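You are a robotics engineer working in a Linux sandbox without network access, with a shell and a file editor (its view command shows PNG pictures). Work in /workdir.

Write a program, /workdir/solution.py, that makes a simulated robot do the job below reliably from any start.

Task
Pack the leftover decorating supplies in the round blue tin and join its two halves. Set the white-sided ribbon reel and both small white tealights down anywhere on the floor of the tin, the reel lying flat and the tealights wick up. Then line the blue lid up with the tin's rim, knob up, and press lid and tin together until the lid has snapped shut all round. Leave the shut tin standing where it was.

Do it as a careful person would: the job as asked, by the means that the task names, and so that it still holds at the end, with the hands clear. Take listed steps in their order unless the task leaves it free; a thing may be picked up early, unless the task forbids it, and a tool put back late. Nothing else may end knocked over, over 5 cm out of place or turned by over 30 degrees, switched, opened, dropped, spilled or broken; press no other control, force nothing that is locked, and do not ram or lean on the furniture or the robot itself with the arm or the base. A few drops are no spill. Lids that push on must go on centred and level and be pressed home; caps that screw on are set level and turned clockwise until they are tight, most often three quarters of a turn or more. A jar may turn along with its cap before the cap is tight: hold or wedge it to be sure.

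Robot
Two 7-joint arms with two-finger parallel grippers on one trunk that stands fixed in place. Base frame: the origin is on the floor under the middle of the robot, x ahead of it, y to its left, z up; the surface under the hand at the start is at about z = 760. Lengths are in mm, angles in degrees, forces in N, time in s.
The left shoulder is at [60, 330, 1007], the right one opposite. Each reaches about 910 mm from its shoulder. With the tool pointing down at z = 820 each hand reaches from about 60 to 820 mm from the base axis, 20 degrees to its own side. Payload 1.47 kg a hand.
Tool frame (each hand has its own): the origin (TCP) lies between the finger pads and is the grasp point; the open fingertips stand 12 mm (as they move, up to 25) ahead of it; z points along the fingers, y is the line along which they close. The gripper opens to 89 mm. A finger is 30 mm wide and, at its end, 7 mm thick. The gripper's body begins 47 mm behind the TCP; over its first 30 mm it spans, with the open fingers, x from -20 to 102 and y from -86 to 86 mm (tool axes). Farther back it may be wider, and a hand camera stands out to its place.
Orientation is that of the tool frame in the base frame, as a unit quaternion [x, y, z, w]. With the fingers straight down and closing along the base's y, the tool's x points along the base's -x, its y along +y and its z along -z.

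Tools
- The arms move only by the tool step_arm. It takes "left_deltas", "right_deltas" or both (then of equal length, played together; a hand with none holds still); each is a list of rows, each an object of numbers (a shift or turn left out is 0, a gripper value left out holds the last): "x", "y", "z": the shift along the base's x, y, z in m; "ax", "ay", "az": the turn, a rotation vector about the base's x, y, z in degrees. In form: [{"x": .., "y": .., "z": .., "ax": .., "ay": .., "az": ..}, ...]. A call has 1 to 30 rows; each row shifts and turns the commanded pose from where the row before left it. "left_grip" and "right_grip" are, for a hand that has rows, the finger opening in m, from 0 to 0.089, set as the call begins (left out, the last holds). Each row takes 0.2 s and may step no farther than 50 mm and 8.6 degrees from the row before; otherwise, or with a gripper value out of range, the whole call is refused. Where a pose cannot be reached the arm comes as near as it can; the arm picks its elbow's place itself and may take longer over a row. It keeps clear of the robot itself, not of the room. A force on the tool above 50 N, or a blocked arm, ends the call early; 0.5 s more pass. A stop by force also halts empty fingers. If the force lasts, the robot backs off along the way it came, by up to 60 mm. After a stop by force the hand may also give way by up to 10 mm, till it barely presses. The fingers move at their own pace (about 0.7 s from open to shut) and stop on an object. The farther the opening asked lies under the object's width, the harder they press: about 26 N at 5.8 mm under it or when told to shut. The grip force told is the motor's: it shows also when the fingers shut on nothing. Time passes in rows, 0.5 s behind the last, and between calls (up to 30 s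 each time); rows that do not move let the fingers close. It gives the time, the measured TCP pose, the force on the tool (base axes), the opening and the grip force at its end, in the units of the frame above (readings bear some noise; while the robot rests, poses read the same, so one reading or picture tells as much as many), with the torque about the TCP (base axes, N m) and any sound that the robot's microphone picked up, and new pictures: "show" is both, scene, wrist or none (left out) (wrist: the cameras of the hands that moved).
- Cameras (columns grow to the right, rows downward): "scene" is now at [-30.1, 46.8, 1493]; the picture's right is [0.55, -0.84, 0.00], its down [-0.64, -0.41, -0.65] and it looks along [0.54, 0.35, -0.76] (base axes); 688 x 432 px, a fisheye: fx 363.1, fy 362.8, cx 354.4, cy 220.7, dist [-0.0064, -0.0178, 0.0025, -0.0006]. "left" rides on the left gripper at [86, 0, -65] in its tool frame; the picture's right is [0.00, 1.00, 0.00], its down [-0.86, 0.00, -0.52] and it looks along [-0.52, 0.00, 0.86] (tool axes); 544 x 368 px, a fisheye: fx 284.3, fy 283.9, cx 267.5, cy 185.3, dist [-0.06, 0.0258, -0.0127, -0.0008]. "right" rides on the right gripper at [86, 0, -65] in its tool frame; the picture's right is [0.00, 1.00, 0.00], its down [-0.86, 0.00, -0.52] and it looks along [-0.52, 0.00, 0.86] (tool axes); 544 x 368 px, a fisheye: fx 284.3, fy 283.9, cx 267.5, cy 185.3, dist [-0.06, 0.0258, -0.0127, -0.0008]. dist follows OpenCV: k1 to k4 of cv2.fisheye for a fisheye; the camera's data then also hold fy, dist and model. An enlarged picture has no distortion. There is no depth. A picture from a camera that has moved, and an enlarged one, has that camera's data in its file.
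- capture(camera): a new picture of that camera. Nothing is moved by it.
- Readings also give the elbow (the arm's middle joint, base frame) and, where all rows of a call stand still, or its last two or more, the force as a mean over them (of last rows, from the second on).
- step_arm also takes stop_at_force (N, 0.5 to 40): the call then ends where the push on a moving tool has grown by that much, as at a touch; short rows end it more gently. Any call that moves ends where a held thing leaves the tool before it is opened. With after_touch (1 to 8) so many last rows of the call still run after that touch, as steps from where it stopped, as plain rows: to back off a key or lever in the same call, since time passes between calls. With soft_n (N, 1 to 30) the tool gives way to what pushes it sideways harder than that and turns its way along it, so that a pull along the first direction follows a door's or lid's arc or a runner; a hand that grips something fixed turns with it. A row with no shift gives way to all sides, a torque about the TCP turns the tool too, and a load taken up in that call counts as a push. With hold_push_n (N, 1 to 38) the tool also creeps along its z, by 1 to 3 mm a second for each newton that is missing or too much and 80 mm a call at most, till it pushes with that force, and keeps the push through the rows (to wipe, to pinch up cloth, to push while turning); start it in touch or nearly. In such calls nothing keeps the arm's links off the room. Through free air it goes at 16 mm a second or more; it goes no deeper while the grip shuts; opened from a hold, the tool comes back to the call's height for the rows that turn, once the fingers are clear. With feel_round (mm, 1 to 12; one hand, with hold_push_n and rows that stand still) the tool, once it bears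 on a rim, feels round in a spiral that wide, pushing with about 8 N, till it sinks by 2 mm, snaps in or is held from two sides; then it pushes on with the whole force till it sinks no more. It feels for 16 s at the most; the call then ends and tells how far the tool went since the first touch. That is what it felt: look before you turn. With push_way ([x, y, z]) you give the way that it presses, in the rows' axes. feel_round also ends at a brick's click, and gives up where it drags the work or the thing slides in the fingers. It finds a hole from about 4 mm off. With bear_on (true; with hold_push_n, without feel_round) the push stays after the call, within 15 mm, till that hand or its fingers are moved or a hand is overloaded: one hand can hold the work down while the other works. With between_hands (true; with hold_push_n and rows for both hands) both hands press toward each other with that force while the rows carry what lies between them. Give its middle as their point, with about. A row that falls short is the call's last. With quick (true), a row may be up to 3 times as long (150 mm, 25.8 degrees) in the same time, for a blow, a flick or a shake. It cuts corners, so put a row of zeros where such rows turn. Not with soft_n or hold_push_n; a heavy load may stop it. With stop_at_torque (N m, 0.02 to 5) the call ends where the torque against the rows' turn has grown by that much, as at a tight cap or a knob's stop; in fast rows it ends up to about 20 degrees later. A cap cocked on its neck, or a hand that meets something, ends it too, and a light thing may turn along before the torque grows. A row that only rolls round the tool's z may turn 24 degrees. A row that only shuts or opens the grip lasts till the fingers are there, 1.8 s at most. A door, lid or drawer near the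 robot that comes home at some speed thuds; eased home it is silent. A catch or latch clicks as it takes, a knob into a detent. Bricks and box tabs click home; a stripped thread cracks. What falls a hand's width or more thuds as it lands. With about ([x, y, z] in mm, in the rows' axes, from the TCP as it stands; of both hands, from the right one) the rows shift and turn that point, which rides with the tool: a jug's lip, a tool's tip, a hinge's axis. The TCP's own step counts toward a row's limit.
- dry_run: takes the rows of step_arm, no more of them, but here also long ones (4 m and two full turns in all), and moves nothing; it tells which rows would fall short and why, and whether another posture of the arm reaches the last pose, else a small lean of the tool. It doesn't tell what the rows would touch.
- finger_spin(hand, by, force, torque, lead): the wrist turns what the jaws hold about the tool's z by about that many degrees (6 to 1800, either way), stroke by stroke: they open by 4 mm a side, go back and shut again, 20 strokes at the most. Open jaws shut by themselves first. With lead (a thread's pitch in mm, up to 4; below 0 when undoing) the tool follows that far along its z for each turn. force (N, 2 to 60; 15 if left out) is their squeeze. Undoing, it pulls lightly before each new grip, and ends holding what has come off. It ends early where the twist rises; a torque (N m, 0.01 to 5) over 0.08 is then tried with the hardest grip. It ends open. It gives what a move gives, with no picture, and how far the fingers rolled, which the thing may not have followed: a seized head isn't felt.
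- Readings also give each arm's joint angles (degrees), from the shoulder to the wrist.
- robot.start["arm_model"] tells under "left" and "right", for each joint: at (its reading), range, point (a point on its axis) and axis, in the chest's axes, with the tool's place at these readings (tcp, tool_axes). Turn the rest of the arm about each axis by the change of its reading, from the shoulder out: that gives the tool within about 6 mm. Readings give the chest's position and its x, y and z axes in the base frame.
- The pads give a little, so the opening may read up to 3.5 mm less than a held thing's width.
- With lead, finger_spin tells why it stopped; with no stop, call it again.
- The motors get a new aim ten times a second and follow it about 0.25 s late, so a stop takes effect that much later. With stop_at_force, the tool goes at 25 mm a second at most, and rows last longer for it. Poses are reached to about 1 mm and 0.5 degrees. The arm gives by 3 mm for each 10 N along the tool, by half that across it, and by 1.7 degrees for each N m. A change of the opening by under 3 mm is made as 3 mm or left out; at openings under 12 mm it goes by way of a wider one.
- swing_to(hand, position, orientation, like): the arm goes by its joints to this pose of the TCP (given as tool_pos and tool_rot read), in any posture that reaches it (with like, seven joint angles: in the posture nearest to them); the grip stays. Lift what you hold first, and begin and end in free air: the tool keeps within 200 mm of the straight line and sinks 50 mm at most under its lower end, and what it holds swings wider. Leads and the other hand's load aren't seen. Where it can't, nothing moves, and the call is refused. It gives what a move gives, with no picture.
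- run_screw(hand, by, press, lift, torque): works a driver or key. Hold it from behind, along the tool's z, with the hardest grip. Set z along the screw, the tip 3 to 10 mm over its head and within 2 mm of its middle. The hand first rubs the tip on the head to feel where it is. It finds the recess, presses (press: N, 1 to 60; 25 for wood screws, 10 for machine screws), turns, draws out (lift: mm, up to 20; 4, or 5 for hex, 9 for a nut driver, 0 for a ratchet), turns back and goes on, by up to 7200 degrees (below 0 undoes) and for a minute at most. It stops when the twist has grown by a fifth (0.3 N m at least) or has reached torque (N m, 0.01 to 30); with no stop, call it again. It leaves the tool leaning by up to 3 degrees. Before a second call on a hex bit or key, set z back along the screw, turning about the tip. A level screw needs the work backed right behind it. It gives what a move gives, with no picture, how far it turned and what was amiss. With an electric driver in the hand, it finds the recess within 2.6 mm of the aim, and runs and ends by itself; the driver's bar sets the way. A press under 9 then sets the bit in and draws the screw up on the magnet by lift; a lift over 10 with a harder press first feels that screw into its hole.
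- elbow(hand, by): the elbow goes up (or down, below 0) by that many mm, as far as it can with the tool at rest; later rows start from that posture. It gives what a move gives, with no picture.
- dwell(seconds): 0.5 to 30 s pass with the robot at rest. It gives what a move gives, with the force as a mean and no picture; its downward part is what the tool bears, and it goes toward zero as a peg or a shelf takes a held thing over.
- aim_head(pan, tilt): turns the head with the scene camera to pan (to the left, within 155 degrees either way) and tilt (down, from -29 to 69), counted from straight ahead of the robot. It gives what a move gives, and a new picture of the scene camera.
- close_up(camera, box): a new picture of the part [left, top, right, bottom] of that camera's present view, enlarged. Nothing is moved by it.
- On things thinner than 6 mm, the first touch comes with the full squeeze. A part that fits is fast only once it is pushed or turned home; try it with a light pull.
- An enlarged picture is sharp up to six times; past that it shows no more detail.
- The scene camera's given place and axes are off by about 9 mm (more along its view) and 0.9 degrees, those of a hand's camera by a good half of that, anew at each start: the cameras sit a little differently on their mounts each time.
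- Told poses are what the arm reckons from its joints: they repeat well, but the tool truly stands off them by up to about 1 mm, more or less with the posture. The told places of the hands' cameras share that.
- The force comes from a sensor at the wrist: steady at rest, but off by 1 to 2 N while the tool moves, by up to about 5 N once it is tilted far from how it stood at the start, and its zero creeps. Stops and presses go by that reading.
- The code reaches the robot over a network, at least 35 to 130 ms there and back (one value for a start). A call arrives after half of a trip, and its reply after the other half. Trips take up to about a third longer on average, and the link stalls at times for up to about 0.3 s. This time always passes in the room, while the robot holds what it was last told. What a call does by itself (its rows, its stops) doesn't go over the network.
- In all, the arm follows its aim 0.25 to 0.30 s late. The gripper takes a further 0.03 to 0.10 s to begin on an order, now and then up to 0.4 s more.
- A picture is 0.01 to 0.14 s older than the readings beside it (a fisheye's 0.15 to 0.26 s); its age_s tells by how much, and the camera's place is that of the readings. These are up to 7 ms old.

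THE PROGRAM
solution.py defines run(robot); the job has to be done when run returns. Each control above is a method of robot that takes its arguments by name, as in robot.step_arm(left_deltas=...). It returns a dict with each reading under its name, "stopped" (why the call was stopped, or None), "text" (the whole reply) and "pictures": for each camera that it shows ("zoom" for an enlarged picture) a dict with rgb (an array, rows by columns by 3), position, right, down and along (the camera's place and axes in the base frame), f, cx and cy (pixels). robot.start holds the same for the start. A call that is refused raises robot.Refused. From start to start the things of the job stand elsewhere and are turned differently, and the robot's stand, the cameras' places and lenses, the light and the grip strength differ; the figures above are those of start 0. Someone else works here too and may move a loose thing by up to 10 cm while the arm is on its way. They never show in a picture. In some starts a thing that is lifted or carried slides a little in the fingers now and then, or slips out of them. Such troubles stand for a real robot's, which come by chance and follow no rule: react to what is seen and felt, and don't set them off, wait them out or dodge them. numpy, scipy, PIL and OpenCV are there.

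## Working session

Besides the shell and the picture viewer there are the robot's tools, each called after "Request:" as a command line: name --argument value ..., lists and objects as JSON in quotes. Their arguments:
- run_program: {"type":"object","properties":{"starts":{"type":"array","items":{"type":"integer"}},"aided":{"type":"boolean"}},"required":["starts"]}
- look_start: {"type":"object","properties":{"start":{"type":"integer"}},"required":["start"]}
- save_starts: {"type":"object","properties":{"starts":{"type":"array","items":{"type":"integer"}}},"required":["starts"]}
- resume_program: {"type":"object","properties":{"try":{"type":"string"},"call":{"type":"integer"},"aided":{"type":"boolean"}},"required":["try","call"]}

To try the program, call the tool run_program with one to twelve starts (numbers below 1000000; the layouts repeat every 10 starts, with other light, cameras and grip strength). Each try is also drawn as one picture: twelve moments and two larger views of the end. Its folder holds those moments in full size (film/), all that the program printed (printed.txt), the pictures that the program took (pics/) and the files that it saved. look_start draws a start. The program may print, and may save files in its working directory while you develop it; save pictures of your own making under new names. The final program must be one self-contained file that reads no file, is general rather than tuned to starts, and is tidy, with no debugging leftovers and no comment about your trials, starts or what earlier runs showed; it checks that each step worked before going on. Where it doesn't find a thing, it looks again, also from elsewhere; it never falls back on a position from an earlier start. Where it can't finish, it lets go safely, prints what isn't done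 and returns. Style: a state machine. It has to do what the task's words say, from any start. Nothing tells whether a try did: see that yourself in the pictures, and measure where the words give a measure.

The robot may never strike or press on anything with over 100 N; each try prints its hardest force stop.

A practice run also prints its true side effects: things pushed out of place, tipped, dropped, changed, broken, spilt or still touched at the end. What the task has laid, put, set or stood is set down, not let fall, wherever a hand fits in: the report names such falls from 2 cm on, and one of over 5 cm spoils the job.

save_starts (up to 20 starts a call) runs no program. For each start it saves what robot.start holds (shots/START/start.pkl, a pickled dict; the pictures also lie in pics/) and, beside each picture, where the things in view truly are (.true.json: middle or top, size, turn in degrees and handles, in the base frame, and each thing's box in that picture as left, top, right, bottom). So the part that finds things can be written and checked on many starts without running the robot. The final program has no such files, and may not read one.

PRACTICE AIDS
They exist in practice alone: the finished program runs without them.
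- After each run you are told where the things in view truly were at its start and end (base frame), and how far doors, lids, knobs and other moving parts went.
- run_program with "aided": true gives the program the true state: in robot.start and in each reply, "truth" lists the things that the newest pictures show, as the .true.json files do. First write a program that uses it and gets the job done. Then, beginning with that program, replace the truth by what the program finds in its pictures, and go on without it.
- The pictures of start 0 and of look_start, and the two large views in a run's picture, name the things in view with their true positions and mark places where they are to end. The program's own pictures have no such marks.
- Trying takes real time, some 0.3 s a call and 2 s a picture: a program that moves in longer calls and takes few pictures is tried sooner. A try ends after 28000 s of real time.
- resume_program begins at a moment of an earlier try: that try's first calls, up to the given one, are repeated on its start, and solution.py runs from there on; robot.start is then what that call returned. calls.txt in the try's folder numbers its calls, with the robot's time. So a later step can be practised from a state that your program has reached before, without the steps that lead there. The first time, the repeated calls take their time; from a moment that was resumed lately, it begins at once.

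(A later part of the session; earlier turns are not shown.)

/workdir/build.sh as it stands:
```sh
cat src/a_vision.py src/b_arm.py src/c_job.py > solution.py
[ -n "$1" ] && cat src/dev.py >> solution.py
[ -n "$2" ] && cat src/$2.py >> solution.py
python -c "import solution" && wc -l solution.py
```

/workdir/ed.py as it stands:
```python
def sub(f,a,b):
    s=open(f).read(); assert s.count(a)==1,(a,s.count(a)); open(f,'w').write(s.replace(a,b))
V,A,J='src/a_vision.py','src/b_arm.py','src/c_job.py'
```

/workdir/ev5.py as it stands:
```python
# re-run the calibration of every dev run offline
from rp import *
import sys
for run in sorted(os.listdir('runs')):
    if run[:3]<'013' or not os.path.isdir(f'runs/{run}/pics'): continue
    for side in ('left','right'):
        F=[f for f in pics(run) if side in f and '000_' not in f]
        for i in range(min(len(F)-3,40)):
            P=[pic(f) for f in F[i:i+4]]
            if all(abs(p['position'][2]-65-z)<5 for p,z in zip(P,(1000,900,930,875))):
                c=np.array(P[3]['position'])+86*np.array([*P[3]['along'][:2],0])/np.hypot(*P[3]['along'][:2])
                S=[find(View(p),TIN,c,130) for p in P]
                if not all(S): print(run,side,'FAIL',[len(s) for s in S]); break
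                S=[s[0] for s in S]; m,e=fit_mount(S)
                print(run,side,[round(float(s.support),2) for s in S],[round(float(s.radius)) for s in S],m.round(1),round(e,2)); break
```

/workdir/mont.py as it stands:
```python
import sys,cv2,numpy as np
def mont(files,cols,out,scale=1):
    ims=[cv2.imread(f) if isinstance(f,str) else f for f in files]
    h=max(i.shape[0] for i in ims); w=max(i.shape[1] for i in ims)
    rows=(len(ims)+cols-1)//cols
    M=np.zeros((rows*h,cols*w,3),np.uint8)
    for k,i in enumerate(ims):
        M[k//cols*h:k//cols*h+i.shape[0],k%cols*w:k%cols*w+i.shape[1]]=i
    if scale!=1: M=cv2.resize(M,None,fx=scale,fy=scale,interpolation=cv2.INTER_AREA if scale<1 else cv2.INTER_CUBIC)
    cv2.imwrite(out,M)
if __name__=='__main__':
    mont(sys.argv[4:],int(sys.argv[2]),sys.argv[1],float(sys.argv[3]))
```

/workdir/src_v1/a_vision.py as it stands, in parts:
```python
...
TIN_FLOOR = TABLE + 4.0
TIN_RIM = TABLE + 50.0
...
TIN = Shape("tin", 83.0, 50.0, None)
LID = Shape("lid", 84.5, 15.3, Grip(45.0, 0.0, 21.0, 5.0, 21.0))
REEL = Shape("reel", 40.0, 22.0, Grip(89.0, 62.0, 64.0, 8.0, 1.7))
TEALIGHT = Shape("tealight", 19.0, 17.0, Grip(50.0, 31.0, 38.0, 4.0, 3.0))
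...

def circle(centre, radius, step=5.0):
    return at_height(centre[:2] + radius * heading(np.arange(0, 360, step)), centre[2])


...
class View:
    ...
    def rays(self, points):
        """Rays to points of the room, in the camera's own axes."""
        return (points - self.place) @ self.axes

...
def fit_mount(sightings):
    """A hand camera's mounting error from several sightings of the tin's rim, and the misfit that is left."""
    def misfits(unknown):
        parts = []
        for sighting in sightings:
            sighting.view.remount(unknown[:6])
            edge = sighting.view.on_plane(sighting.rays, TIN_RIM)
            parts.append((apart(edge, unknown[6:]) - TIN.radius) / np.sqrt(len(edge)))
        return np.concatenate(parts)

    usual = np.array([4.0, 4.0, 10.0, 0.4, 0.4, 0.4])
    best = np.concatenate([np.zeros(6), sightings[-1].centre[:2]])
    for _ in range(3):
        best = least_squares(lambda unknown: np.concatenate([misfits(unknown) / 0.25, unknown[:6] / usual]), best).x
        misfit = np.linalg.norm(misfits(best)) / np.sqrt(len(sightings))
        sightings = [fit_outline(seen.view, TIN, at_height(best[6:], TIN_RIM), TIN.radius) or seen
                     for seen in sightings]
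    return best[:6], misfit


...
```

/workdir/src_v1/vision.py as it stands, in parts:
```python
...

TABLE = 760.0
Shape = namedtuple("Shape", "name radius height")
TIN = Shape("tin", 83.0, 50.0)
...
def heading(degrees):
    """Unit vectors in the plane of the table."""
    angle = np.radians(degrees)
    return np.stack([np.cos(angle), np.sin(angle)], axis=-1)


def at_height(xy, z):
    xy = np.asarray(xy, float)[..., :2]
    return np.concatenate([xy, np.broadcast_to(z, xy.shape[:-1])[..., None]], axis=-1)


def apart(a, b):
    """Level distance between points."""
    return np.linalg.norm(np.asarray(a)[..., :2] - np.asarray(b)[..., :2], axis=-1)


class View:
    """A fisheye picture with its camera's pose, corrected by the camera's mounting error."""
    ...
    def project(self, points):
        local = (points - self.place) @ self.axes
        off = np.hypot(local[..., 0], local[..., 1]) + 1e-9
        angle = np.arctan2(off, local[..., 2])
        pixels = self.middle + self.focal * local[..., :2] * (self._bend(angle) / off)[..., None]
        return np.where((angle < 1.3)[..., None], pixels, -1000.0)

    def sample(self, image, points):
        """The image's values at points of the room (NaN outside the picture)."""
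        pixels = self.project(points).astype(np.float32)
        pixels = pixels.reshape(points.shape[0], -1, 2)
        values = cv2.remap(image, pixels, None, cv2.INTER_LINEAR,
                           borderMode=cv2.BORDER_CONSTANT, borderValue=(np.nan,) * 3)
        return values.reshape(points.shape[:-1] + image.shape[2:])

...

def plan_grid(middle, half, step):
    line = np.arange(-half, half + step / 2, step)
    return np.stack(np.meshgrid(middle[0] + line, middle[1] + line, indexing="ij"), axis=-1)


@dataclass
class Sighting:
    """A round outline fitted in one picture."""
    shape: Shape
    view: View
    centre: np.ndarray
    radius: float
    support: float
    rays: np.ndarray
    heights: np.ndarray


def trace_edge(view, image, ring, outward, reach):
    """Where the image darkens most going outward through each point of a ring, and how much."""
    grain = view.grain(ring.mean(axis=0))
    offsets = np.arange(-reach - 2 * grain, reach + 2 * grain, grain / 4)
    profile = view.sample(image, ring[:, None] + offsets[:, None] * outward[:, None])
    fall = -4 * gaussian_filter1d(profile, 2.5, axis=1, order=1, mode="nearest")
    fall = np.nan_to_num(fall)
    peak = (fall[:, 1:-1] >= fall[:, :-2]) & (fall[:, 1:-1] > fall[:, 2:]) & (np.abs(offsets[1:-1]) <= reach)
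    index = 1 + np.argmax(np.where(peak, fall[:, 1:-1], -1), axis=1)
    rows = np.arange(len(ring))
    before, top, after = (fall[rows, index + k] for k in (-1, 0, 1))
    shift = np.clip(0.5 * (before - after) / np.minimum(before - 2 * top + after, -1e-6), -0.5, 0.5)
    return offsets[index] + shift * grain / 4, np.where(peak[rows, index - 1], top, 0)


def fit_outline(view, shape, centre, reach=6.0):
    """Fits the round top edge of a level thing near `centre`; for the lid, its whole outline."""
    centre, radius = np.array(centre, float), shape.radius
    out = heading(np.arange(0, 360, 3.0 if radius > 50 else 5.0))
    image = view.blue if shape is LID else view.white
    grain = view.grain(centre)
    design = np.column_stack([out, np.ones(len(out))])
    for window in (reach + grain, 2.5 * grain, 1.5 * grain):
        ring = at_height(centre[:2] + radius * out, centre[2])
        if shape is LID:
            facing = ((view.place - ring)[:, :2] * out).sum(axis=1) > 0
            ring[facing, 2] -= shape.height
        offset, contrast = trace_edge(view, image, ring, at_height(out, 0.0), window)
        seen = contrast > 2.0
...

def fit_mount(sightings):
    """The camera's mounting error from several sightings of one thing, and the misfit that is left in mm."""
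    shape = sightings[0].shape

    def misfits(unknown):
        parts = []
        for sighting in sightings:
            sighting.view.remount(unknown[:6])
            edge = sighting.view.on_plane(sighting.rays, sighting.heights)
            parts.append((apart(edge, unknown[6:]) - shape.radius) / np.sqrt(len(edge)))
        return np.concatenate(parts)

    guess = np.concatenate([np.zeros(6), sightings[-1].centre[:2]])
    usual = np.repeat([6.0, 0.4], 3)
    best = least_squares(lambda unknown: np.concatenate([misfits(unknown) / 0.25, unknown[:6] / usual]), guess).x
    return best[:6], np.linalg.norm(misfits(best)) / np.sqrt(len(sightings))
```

View /workdir/v/a.png

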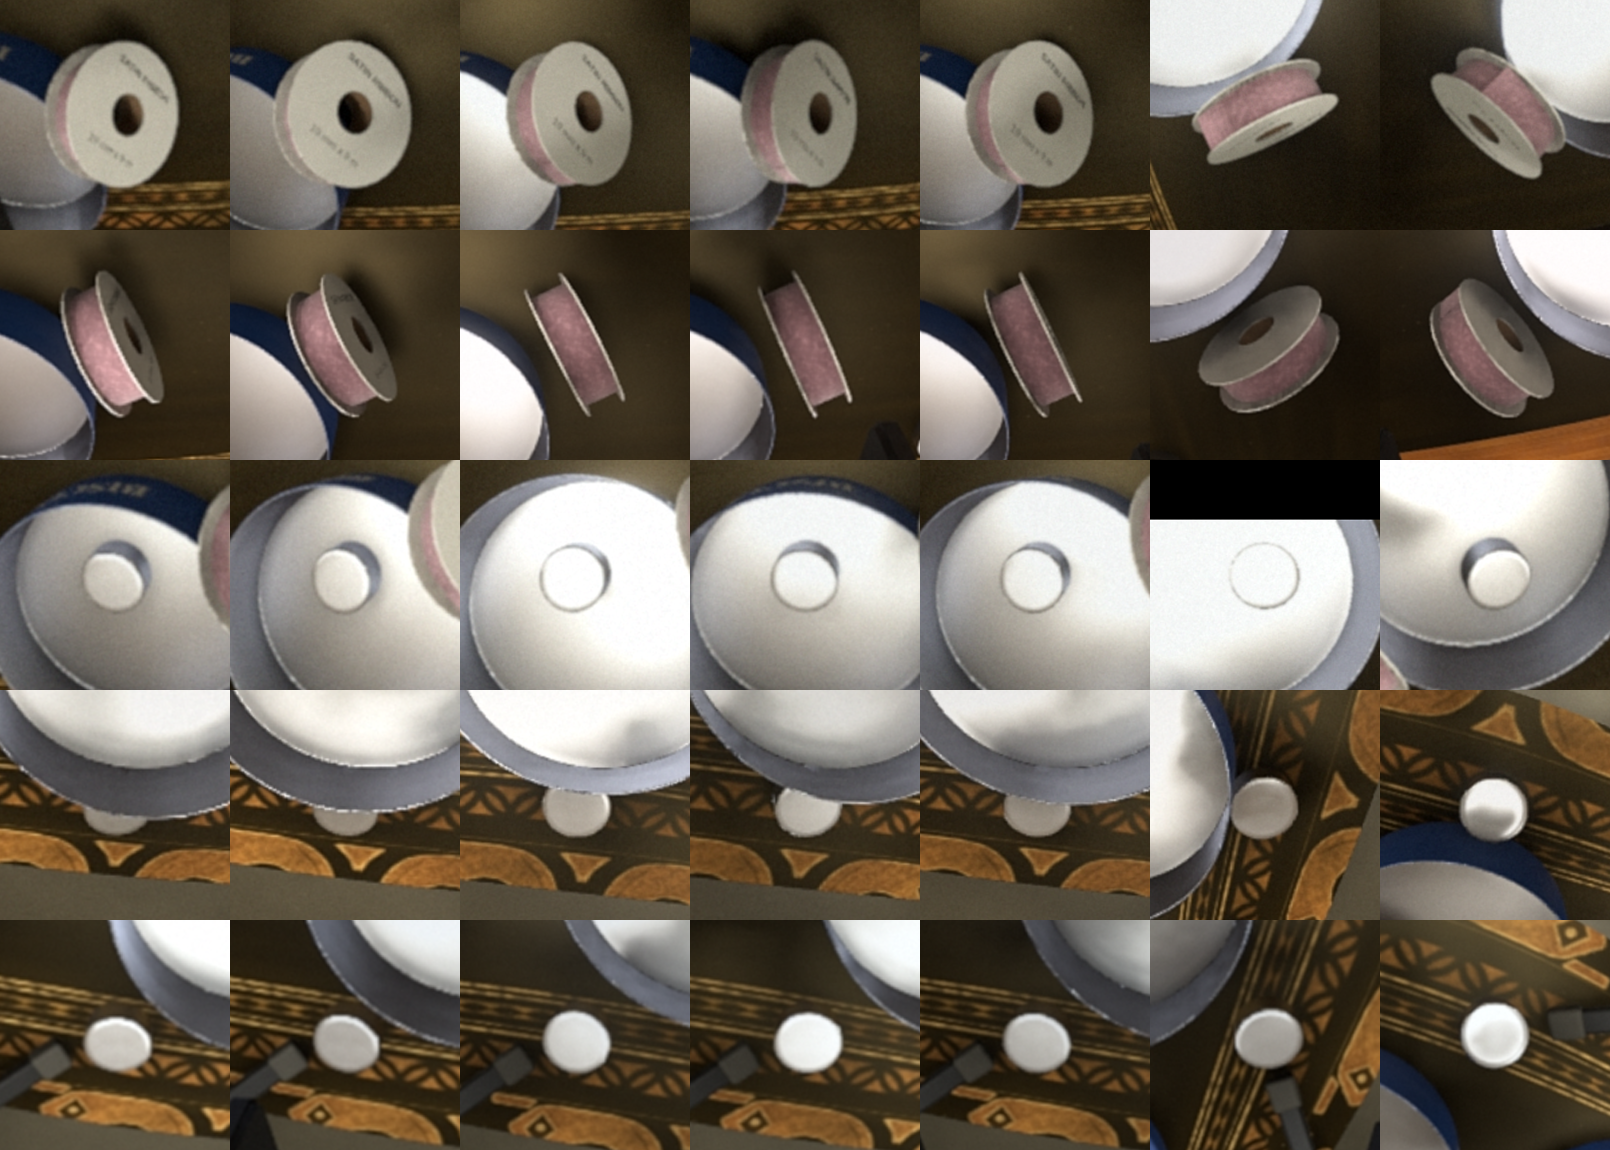

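```bash
cd /workdir && python - <<'E'
from ed import *
s=open(V).read()
a=s.index('def circle('); b=s.index('def plan_grid')
s=s[:a]+'''def unit(vectors):
    return vectors / np.linalg.norm(vectors, axis=-1, keepdims=True)


def slant(axis):
    """The angle between a unit vector and the vertical."""
    return np.degrees(np.arccos(np.clip(axis[2], -1, 1)))


def tilt_to(axis):
    """The shortest turn that takes the vertical to a unit vector."""
    return Rotation.from_quat([-axis[1], axis[0], 0.0, 1.0 + axis[2]])


def circle(centre, radius, step=5.0, axis=UP):
    return centre + tilt_to(axis).apply(at_height(radius * heading(np.arange(0, 360, step)), 0.0))


'''+s[b:]
s=s.replace('''TABLE = 760.0
''','''UP = np.array([0.0, 0.0, 1.0])
TABLE = 760.0
''')
a=s.index('@dataclass\nclass Sighting'); b=s.index('def fit_mount')
s=s[:a]+'''@dataclass
class Sighting:
    """A round thing as it was seen: the middle, axis and radius of its face.

    `support` is the share of the outline that showed, `view` the view that showed it best and `rays` the
    outline in that view.
    """
    shape: Shape
    centre: np.ndarray
    axis: np.ndarray
    radius: float
    support: float
    view: View
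    rays: np.ndarray

    @property
    def foot(self):
        return self.centre - self.shape.height * self.axis

    def lies_at(self, height):
        return abs(self.foot[2] - height) < 5.0 and slant(self.axis) < 12.0


def trace_edge(view, image, ring, outward, reach, either_way):
    """How far outward of each point of a ring the image darkens most (or has its sharpest edge), and how much."""
    grain = view.grain(ring.mean(axis=0))
    offsets = np.arange(-reach - 2 * grain, reach + 2 * grain, grain / 4)
    profile = view.sample(image, ring[:, None] + offsets[:, None] * outward[:, None])
    fall = np.nan_to_num(-4 * gaussian_filter1d(profile, 2.5, axis=1, order=1, mode="nearest"))
    if either_way:
        fall = np.abs(fall - gaussian_filter1d(fall, 8.0, axis=1, mode="nearest"))
    peak = (fall[:, 1:-1] >= fall[:, :-2]) & (fall[:, 1:-1] > fall[:, 2:]) & (np.abs(offsets[1:-1]) <= reach)
    index = 1 + np.argmax(np.where(peak, fall[:, 1:-1], -1), axis=1)
    rows = np.arange(len(ring))
    before, top, after = (fall[rows, index + k] for k in (-1, 0, 1))
    shift = np.clip(0.5 * (before - after) / np.minimum(before - 2 * top + after, -1e-6), -0.5, 0.5)
    return offsets[index] + shift * grain / 4, np.where(peak[rows, index - 1], top, 0)


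def trace_outline(view, shape, centre, axis, radius, reach, pale_ground):
    """Traces the edge of a thing's face (of the lid, its whole outline) near where it is expected.

    Gives the edge's points, how far they lie outside the expected ring (NaN where no edge shows), and how
    the ring moves there with the thing's shift (3), tilt (2) and radius.
    """
    step = 3.0 if shape.radius > 50 else 5.0
    out = circle(np.zeros(3), 1.0, step, axis)
    ring = centre + radius * out
    if shape is LID:
        ring[((view.place - ring) * out).sum(axis=1) > 0] -= shape.height * axis
    across = unit(np.cross(np.cross(axis, out), view.place - ring))
    offset, contrast = trace_edge(view, view.blue if shape is LID else view.white, ring, across, reach, pale_ground)
    faces_us = unit(view.place - centre) @ axis > 0.2
    tilt = -radius * (across @ axis)[:, None] * heading(np.arange(0, 360, step))
    motion = np.column_stack([across, tilt, (across * out).sum(axis=1)])
    return ring + offset[:, None] * across, np.where(faces_us & (contrast > 2.0), offset, np.nan), motion


def fit_outline(views, shape, centre, axis=UP, radius=None, pale_ground=False):
    """Fits a round thing from a first guess: from one view at that height, from several anywhere."""
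    radius = radius or shape.radius
    grain = min(view.grain(centre) for view in views)
    if len(views) == 1:  # a camera that sits askew sees the thing a little tilted
        stiffness = np.array([1e-3, 1e-3, 1e6, *[5e5 / views[0].doubt ** 2] * 2, 0.5])
        leeway = (1.2 if pale_ground else 0.7) * grain + 0.1
    else:
        stiffness = np.array([1e-3, 1e-3, 1e-3, 30.0, 30.0, 20.0])
        leeway = 1.2 * grain + 0.1
    for window in (3.0 + grain, 2.0 + grain, 2.5 * grain, 1.5 * grain):
        traces = [trace_outline(view, shape, centre, axis, radius, window, pale_ground) for view in views]
        edges, offsets, motions = (np.array(part) for part in zip(*traces))
        seen = ~np.isnan(offsets)
        if seen.sum() < 12:
            return None
        offset, motion, step = offsets[seen], motions[seen], np.zeros(6)
        pull = stiffness * [0, 0, 0, *-axis[:2] * (len(views) == 1), shape.radius - radius]
        for scale in np.geomspace(window, 0.5 * grain, 8):
            weighted = motion.T / (1 + ((offset - motion @ step) / scale) ** 2) ** 2
            step = np.linalg.solve(weighted @ motion + np.diag(stiffness), weighted @ offset + pull)
        centre, axis, radius = centre + step[:3], tilt_to(axis).apply(unit(UP + [*step[3:5], 0])), radius + step[5]
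    good = np.abs(offsets - motions @ step) < leeway
    shares = good.mean(axis=1)
    best = np.argmax(shares)
    return Sighting(shape, centre, axis, radius, np.sort(shares)[-3:].mean(), views[best],
                    views[best].rays(edges[best][good[best]]))


def colours(sighting, inner, outer):
    """The colours on a band round the middle of a thing's face."""
    points = np.stack([circle(sighting.centre, radius, 10.0, sighting.axis) for radius in np.linspace(inner, outer, 6)])
    values = sighting.view.sample(sighting.view.rgb, points).reshape(-1, 3)
    values = values[~np.isnan(values[:, 0])]
    return values if len(values) else np.zeros((1, 3))


def blueness(rgb):
    return (rgb[..., 2] - rgb[..., 0]) / (rgb[..., 2] + rgb[..., 0] + 20)


def looks_right(sighting):
    """Tells the thing from other round things by its size and its face."""
    shape, view, centre = sighting.shape, sighting.view, sighting.centre
    leeway = 0.6 + 0.8 * view.grain(centre) + shape.radius * view.doubt / (view.place[2] - centre[2])
    if abs(sighting.radius - shape.radius) > leeway:
        return False
    face = colours(sighting, 0.4 * shape.radius, 0.8 * shape.radius)
    if shape is LID:
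        return np.percentile(blueness(face), 75) > 0.13
    dim, usual = np.percentile(face.min(axis=1), [20, 50])
    if abs(np.median(blueness(face))) > 0.2 or usual < 40:
        return False
    if shape is REEL:
        return np.percentile(colours(sighting, 2, 11).min(axis=1), 20) < 0.8 * usual
    return shape is TIN or dim > 0.6 * usual


def sift(sightings, support):
    """The sightings that hold, best first, one for each thing."""
    found = []
    for seen in sorted(filter(None, sightings), key=lambda seen: -seen.support):
        if seen.support >= support and looks_right(seen) and all(
                np.linalg.norm(seen.centre - other.centre) > 0.8 * seen.shape.radius for other in found):
            found.append(seen)
    return found


def peaks(score, places, spacing, least, most):
    """The indices of the highest scores that lie well apart."""
    score = score.copy()
    for _ in range(most):
        best = np.unravel_index(np.argmax(score), score.shape)
        if score[best] < least:
            return
        score[np.linalg.norm(places - places[best], axis=-1) < spacing] = 0
        yield best


def ring_scores(image, radius):
    """How well the edges of a plan image lie along a ring of that many cells round each cell."""
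    along, across = (np.nan_to_num(slope) for slope in np.gradient(cv2.GaussianBlur(image, (5, 5), 1.0)))
    edges = (along + 1j * across) ** 2 / (along ** 2 + across ** 2 + 2.0)
    offsets = plan_grid((0, 0), np.ceil(radius + 3), 1.0) @ [1, 1j]
    ring = np.exp(-0.5 * (np.abs(offsets) - radius) ** 2)
    kernel = ring / ring.sum() * np.exp(2j * np.angle(offsets))
    return sum(cv2.filter2D(part(edges), -1, part(kernel), borderType=cv2.BORDER_CONSTANT)
               for part in (np.real, np.imag))


def shading(view, shape):
    """The image in which a thing stands out best."""
    return blueness(view.rgb) * 150 if shape is LID else view.white


def find(views, shape, middle, half, foot=TABLE, support=0.6, pale_ground=False):
    """All things of a shape that lie flat at height `foot` in a square round `middle`, best first."""
    step = 1.0 if shape is TEALIGHT else 2.0
    grid = at_height(plan_grid(middle, half + shape.radius + 6, step), foot + shape.height)
    images = [view.sample(shading(view, shape), grid) for view in views]
    spread = shape.radius * views[0].doubt / (views[0].place[2] - foot - shape.height) // step
    radii = shape.radius + step * np.arange(-spread, spread + 1)
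    scores = np.mean([[ring_scores(image, radius / step) for radius in radii] for image in images], axis=0)
    score, radius = scores.max(axis=0), radii[scores.argmax(axis=0)]
    score[np.abs(grid[..., :2] - middle[:2]).max(axis=-1) > half] = 0
    fits = [fit_outline(views, shape, grid[at], UP, radius[at], pale_ground)
            for at in peaks(score, grid, 0.5 * shape.radius, 0.4 * support, 12)]
    return [seen for seen in sift(fits, support) if seen.lies_at(foot)]


def find_fallen(views, shape, middle, half):
    """All things of a shape round `middle`, however they lie or lean, best first."""
    step = 0.55 * shape.radius ** 0.45
    plan = plan_grid(middle, half + shape.radius, step)
    grid = np.stack([at_height(plan, z) for z in np.arange(TABLE - 2 * step, TABLE + 110, step)], axis=2)
    votes = np.zeros((9, *grid.shape[:3]), np.float32)  # as a form in an edge's direction, at each point
    for view in views:
        image = cv2.GaussianBlur(shading(view, shape), (0, 0), 0.6 * step / view.grain(grid[0, 0, 0]))
        slope = np.nan_to_num(np.gradient(view.sample(image, grid)))
        steep = (slope ** 2).sum(axis=0)
        votes += (np.multiply.outer(np.eye(3), steep) - 3 * slope * slope[:, None]).reshape(votes.shape) / (steep + 8)
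    turn = 1.3 * np.degrees(2 * step / shape.radius)
    axes = np.array([[*np.sin(np.radians(tilt)) * heading(way), np.cos(np.radians(tilt))]
                     for tilt in np.linspace(0, 90, round(90 / turn) + 1) if tilt < 35 or shape is not LID
                     for way in np.linspace(0, 360, 1 + round(360 * np.sin(np.radians(tilt)) / turn), endpoint=False)])
    score, choice = np.zeros(grid.shape[:3], np.float32), np.zeros(grid.shape[:3], int)
    for index, axis in enumerate(axes):
        total = 0
        for out in circle(np.zeros(3), 1.0, 15.0, axis)[:12]:
            along = np.cross(axis, out).astype(np.float32)
            edge = np.tensordot(np.outer(along, along).ravel(), votes, 1)
            cells = np.round(out * shape.radius / step).astype(int)
            total = total + np.roll(edge, cells, (0, 1, 2)) + np.roll(edge, -cells, (0, 1, 2))
        choice[total > score] = index
        score = np.maximum(score, total)
    score[np.abs(grid[..., :2] - middle[:2]).max(axis=-1) > half] = 0
    fits = [fit_outline(views, shape, grid[at], side * axes[choice[at]], pale_ground=shape is not LID)
            for at in peaks(score, grid, 3 * step, 1.0, 30) for side in (1, -1) if side * axes[choice[at]][2] > -0.3]
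    return sift(fits, 0.3)


'''+s[b:]
s=s.replace("fit_outline(seen.view, TIN, at_height(best[6:], TIN_RIM), TIN.radius) or seen\n                     for","fit_outline([seen.view], TIN, at_height(best[6:], TIN_RIM)) or seen for")
open(V,'w').write(s)
E
sed -i 's/find(View(p),/find([View(p)],/' rp.py ev5.py
sh build.sh dev; python ev5.py | cut -d']' -f1,3- | awk 'NR%3==0'
cat > ev8.py <<'E'
from rp import *
import pickle,time,sys
from multiprocessing import Pool
D=pickle.load(open('drops.pkl','rb'))
SH=dict(reel=REEL,tealight=TEALIGHT,lid=LID)
def one(i):
    d=D[i]; sh=SH[d['shape']]; views=[View(p,d['mount']) for p in d['pics']]
    t=time.time(); S=find_fallen(views,sh,d['at'],110.); c=np.array(d['me']['centre'])
    o=f"{i} {sh.name} tilt {d['me'].get('tilt')} off {apart(c,d['at']):.0f} {time.time()-t:.0f}s:"
    for s in S[:4]:
        mid=s.centre-s.axis*(sh.height/2 if sh is not LID else -1.7)
        o+=f" [{s.support:.2f} t{slant(s.axis):.0f} r{s.radius:.1f} e{(mid-c).round().astype(int)}]"
    return o
if __name__=='__main__':
    cv2.setNumThreads(1)
    with Pool(4) as p:
        for o in p.imap(one,eval(sys.argv[1]) if len(sys.argv)>1 else range(len(D))): print(o)
E
nproc; OMP_NUM_THREADS=1 python ev8.py
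```

```text
939 solution.py
014_start0 left [0.99, 1.0, 0.99, 0.97] [ 1.3  1.5 10.   0.1  0.5 -0. ] 0.28
014_start1 right [0.99, 1.0, 0.88, 0.93] [-0.6  0.1 -4.   0.  -0.2 -0.5] 0.29
014_start3 left [0.99, 0.99, 0.98, 0.97] [-1.3  1.6 -5.4 -0.3  0.2  0.1] 0.3
015_start4 right [0.97, 0.99, 0.78, 0.98] [-0.1  1.1 10.8 -0.3  0.1 -0.1] 0.25
015_start6 left [1.0, 0.99, 0.99, 0.95] [ 0.7  6.2 -4.6 -0.4  0.2  0. ] 0.26
015_start7 right [0.97, 0.98, 0.86, 0.97] [-4.2 -1.3 -9.1 -0.5  0.1  0.3] 0.29
015_start9 left [1.0, 0.98, 0.99, 0.95] [ 0.  -2.5 -4.  -0.2  0.3 -0.2] 0.28
016_start10 right [0.99, 1.0, 0.85, 0.95] [ 3.8  2.8 -0.8 -0.1 -0.2 -0.1] 0.25
016_start12 left [0.99, 1.0, 0.97, 0.91] [-6.3  0.7 -6.   0.  -0.3  0.1] 0.3
016_start13 right [0.97, 1.0, 0.86, 0.93] [ 0.6  0.4 -2.3  0.1 -0.1 -0. ] 0.27
016_start15 left [1.0, 0.99, 1.0, 0.97] [-5.7 -3.2 -0.9 -0.2  0.7  0.2] 0.35
016_start16 right [0.86, 0.96, 0.84, 0.96] [ 3.5 -2.3  8.4 -0.3  0.2 -0.1] 0.25
016_start18 left [1.0, 1.0, 0.88, 0.99] [-2.7 -0.8 13.9  0.2  0.5  0.4] 0.3
016_start19 right [0.98, 0.99, 0.82, 0.97] [ 1.   5.6  2.2 -0.3  0.4  0.3] 0.27
016_start5 left [1.0, 0.98, 0.99, 0.68] [ -4.4   5.5 -14.3   0.1  -0.5  -0.6] 0.31
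017_start20 right [0.86, 0.89, 0.85, 0.83] [ 2.6 -1.6 -1.1 -0.3  0.2 -0. ] 0.23
017_start22 left [0.99, 1.0, 0.95, 0.96] [ 2.5  0.5 -0.5  0.5 -0.3  0.2] 0.34
017_start23 right [0.99, 0.98, 0.85, 0.92] [ 3.5 -1.6  4.3 -0.   0.2  0.3] 0.26
017_start25 right [0.94, 0.86, 0.76, 0.93] [-5.5 -0.5  1.2 -0.1  0.2 -0.1] 0.29
017_start27 left [0.97, 0.99, 0.98, 0.99] [-1.4  3.6  1.6 -0.1  0.3  0.1] 0.32
2
0 reel tilt 56 off 11 7s: [1.00 t54 r40.3 e[ 0  0 -1]]
1 tealight tilt 180 off 79 9s: [0.96 t24 r19.3 e[ 2 -3 -9]] [0.57 t82 r19.0 e[-61   6  19]] [0.54 t81 r19.0 e[-26 112   8]] [0.34 t54 r19.0 e[ 86 -24   3]]
2 tealight tilt 0 off 24 10s: [1.00 t1 r19.1 e[ 0  0 -1]] [0.51 t82 r19.0 e[-12  28  22]] [0.40 t84 r19.0 e[24 32 26]] [0.37 t82 r19.0 e[-43  17  27]]
3 lid tilt 17 off 1 3s: [0.92 t17 r84.7 e[-1  0  0]]
4 reel tilt 90 off 23 8s: [0.66 t90 r40.0 e[-1  0  0]]
5 tealight tilt 180 off 88 10s: [0.78 t84 r19.0 e[ 51 -93  20]] [0.62 t59 r19.0 e[ 62 -46  16]] [0.54 t58 r19.0 e[ 71 -31  -9]] [0.50 t82 r19.0 e[ 38 -92  32]]
6 lid tilt 22 off 40 4s: [0.82 t23 r84.2 e[ 1 -2  0]] [0.49 t3 r84.4 e[ 0 95  2]]
7 reel tilt 46 off 4 8s: [1.00 t45 r40.2 e[ 1  0 -1]]
8 tealight tilt 0 off 342 8s: [0.48 t64 r19.0 e[-184 -213  774]] [0.43 t61 r19.0 e[-167 -219  781]] [0.37 t81 r19.0 e[-288 -331  782]]
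9 tealight tilt 180 off 17 10s:
10 lid tilt 8 off 3 3s: [0.92 t8 r84.6 e[1 1 0]]
11 reel tilt 55 off 25 8s: [0.85 t54 r40.1 e[-2 -1 -2]]
12 tealight tilt 180 off 47 9s: [1.00 t1 r18.5 e[-1  0  0]] [0.77 t82 r19.0 e[-12 -40  23]] [0.51 t83 r19.0 e[-29 -35  19]] [0.40 t47 r19.0 e[  27 -105   27]]
13 tealight tilt 174 off 7 9s: [0.90 t8 r18.7 e[-2  1 -1]] [0.38 t67 r19.0 e[-51 -42  52]]
14 lid tilt 22 off 73 3s: [0.88 t22 r84.6 e[-1  1  0]]
15 reel tilt 90 off 18 8s: [0.65 t89 r40.1 e[0 1 0]] [0.30 t92 r40.0 e[  6 -20  49]]
16 tealight tilt 0 off 2 9s: [0.31 t84 r19.0 e[-42  22  24]]
17 lid tilt 12 off 4 3s: [0.88 t12 r84.3 e[ 1 -1 -1]]
18 reel tilt 45 off 6 7s: [1.00 t44 r40.2 e[-1 -1  0]]
19 tealight tilt 0 off 7 10s: [0.32 t49 r19.0 e[ 80 -39 -12]] [0.31 t58 r19.0 e[50 80 23]]
20 tealight tilt 0 off 75 10s: [0.96 t3 r18.8 e[  1 -44   0]]
21 lid tilt 20 off 9 3s: [0.87 t20 r84.5 e[0 0 0]]
22 reel tilt 47 off 5 6s: [1.00 t46 r40.2 e[ 0 -1 -1]]
23 tealight tilt 0 off 4 9s: [0.47 t70 r19.0 e[15 11 50]] [0.46 t41 r19.0 e[ 33 -68  44]] [0.44 t80 r19.0 e[-82  24  18]] [0.33 t88 r19.0 e[-64  26  40]]
24 tealight tilt 0 off 4 10s: [0.97 t2 r18.9 e[-14  86  -1]] [0.58 t86 r19.0 e[ 13 -33  19]] [0.44 t69 r19.0 e[  1 -15  51]]
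25 lid tilt 1 off 1 4s: [0.97 t2 r84.6 e[ 0 -1  0]]
26 reel tilt 58 off 8 7s: [1.00 t57 r40.2 e[ 0  0 -1]]
27 tealight tilt 90 off 83 8s:
28 tealight tilt 180 off 47 7s: [1.00 t1 r18.7 e[ 1  2 -1]] [0.38 t75 r19.0 e[-56 105  14]]
29 lid tilt 22 off 35 3s: [0.79 t24 r84.3 e[ 3 -1 -1]] [0.46 t2 r84.4 e[-3 92  2]]
```

```bash
cd /workdir && cat > ev9.py <<'E'
from rp import *
import pickle,time,sys
D=pickle.load(open('drops.pkl','rb'))
for i,d in enumerate(D):
    if d['shape']!='tealight': continue
    sh=TEALIGHT; views=[View(p,d['mount']) for p in d['pics']]
    T=[np.array(t['centre']) for t in d['truth'] if t['name']=='tealight' and 'centre' in t]+[np.array(d['me']['centre'])]
    t=time.time(); o=f"{i} tilt {d['me'].get('tilt')} z {d['me']['centre'][2]}:"
    for foot in (TABLE,TIN_FLOOR,TIN_FLOOR+22):
        for s in find(views,sh,d['at'],130.,foot,.45,True):
            mid=s.centre-s.axis*(sh.height/2); c=min(T,key=lambda c:apart(c,mid))
            o+=f" [{foot:.0f} {s.support:.2f} t{slant(s.axis):.0f} r{s.radius:.1f} e{(mid-c).round().astype(int)}]"
    print(o,round(time.time()-t))
ims=[]
for i in (27,5,9,16,23):
    d=D[i]
    for p in d['pics']:
        v=View(p,d['mount']); c=np.array(d['me']['centre']); u=v.project(c); h=45/v.grain(c)
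        M=np.array([[230/(2*h),0,115-u[0]*230/(2*h)],[0,230/(2*h),115-u[1]*230/(2*h)]])
        ims.append(cv2.warpAffine(p['rgb'][...,::-1].copy(),M,(230,230),flags=cv2.INTER_CUBIC))
mont(ims,7,'v/a.png',1)
E
python ev9.py
```

```text
1 tilt 180 z 772.0: [760 0.96 t8 r18.7 e[ 1  1 -2]] [760 0.59 t11 r19.1 e[-37  97  -4]] [760 0.56 t3 r19.0 e[-11 110  -6]] [764 0.95 t8 r18.7 e[ 1  1 -2]] [764 0.64 t10 r19.1 e[-37  96  -2]] [764 0.57 t8 r19.0 e[  2 111  -1]] [786 0.61 t7 r18.9 e[-14  89  23]] [786 0.50 t11 r19.0 e[ 13 100  24]] 1
2 tilt 0 z 768.0: [760 1.00 t1 r19.1 e[ 0  0 -1]] [760 1.00 t4 r18.2 e[ 0 -1 -2]] [764 1.00 t4 r18.2 e[ 0 -1 -2]] 1
5 tilt 180 z 772.0: [760 1.00 t4 r18.1 e[ 0 -1 -2]] [764 1.00 t4 r18.2 e[ 0 -1 -1]] [786 0.55 t5 r18.9 e[-14 -21  27]] [786 0.54 t6 r19.0 e[ 8 53 25]] [786 0.54 t6 r19.0 e[39 45 27]] 1
8 tilt 0 z 8.0: [760 0.67 t7 r19.0 e[-161 -224  764]] [760 0.63 t1 r19.0 e[-193 -217  764]] [764 0.65 t6 r19.0 e[-161 -224  764]] [764 0.64 t5 r19.0 e[-195 -218  767]] [786 0.58 t4 r19.0 e[-159 -246  790]] [786 0.58 t11 r19.1 e[-189 -227  787]] 1
9 tilt 180 z 772.0: [760 0.95 t6 r18.7 e[-1  2 -2]] [764 0.95 t7 r18.7 e[ 0  2 -2]] [786 0.46 t3 r19.0 e[-16 -11  25]] 1
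12 tilt 180 z 768.0: [760 1.00 t1 r18.5 e[-1  0  0]] [760 1.00 t1 r18.9 e[-1 -1 -1]] [760 0.65 t9 r19.1 e[ -98 -104   -1]] [764 1.00 t1 r18.5 e[-1  0  0]] 1
13 tilt 174 z 771.0: [760 1.00 t0 r18.7 e[-2  2 -1]] [760 0.89 t8 r18.6 e[-2  1 -1]] [764 0.89 t8 r18.7 e[-2  1 -1]] [786 0.62 t6 r19.0 e[-13 -25  31]] 1
16 tilt 0 z 772.0: [760 0.97 t3 r19.0 e[ 0  0 -1]] [764 0.97 t3 r19.0 e[ 0  0 -1]] 1
19 tilt 0 z 772.0: [760 0.98 t2 r18.9 e[ 0  0 -2]] [760 0.68 t0 r19.0 e[61 74 -1]] [760 0.64 t8 r19.0 e[29 86 -4]] [764 0.98 t2 r18.9 e[ 0  0 -2]] [764 0.69 t6 r19.0 e[62 72  1]] [786 0.64 t4 r19.1 e[12 68 21]] [786 0.63 t6 r19.0 e[60 55 24]] 1
20 tilt 0 z 772.0: [760 1.00 t3 r18.9 e[-1 -1 -1]] [760 0.96 t3 r18.8 e[-1  0  0]] [760 0.62 t5 r19.0 e[30 85 -3]] [764 1.00 t3 r18.9 e[-1 -1 -1]] [764 0.97 t3 r18.8 e[-1  0  0]] [764 0.65 t10 r19.0 e[13 66  4]] [764 0.64 t8 r19.1 e[30 85 -3]] 1
23 tilt 0 z 772.0: [760 0.96 t2 r18.9 e[-1 -1 -3]] [764 0.96 t2 r18.9 e[-1 -1 -3]] [764 0.59 t7 r19.0 e[-44  85   3]] [764 0.54 t3 r19.1 e[-24  84  -2]] [786 0.61 t4 r19.1 e[-48  64  24]] [786 0.55 t5 r18.9 e[-3 63 20]] 1
24 tilt 0 z 772.0: [760 0.97 t1 r18.9 e[ 1 -1 -2]] [760 0.97 t2 r18.9 e[ 0 -1 -1]] [764 0.97 t2 r18.9 e[ 0 -1 -1]] [764 0.97 t1 r18.9 e[ 1 -1 -2]] 1
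27 tilt 90 z 779.0: [786 0.66 t7 r19.0 e[ 23 -70  19]] [786 0.59 t9 r19.0 e[-27 -72  16]] 1
28 tilt 180 z 768.0: [760 1.00 t1 r18.7 e[ 1  2 -1]] [786 0.74 t9 r18.9 e[-17   3  22]] [786 0.50 t11 r19.0 e[ -20 -105   17]] 1
```

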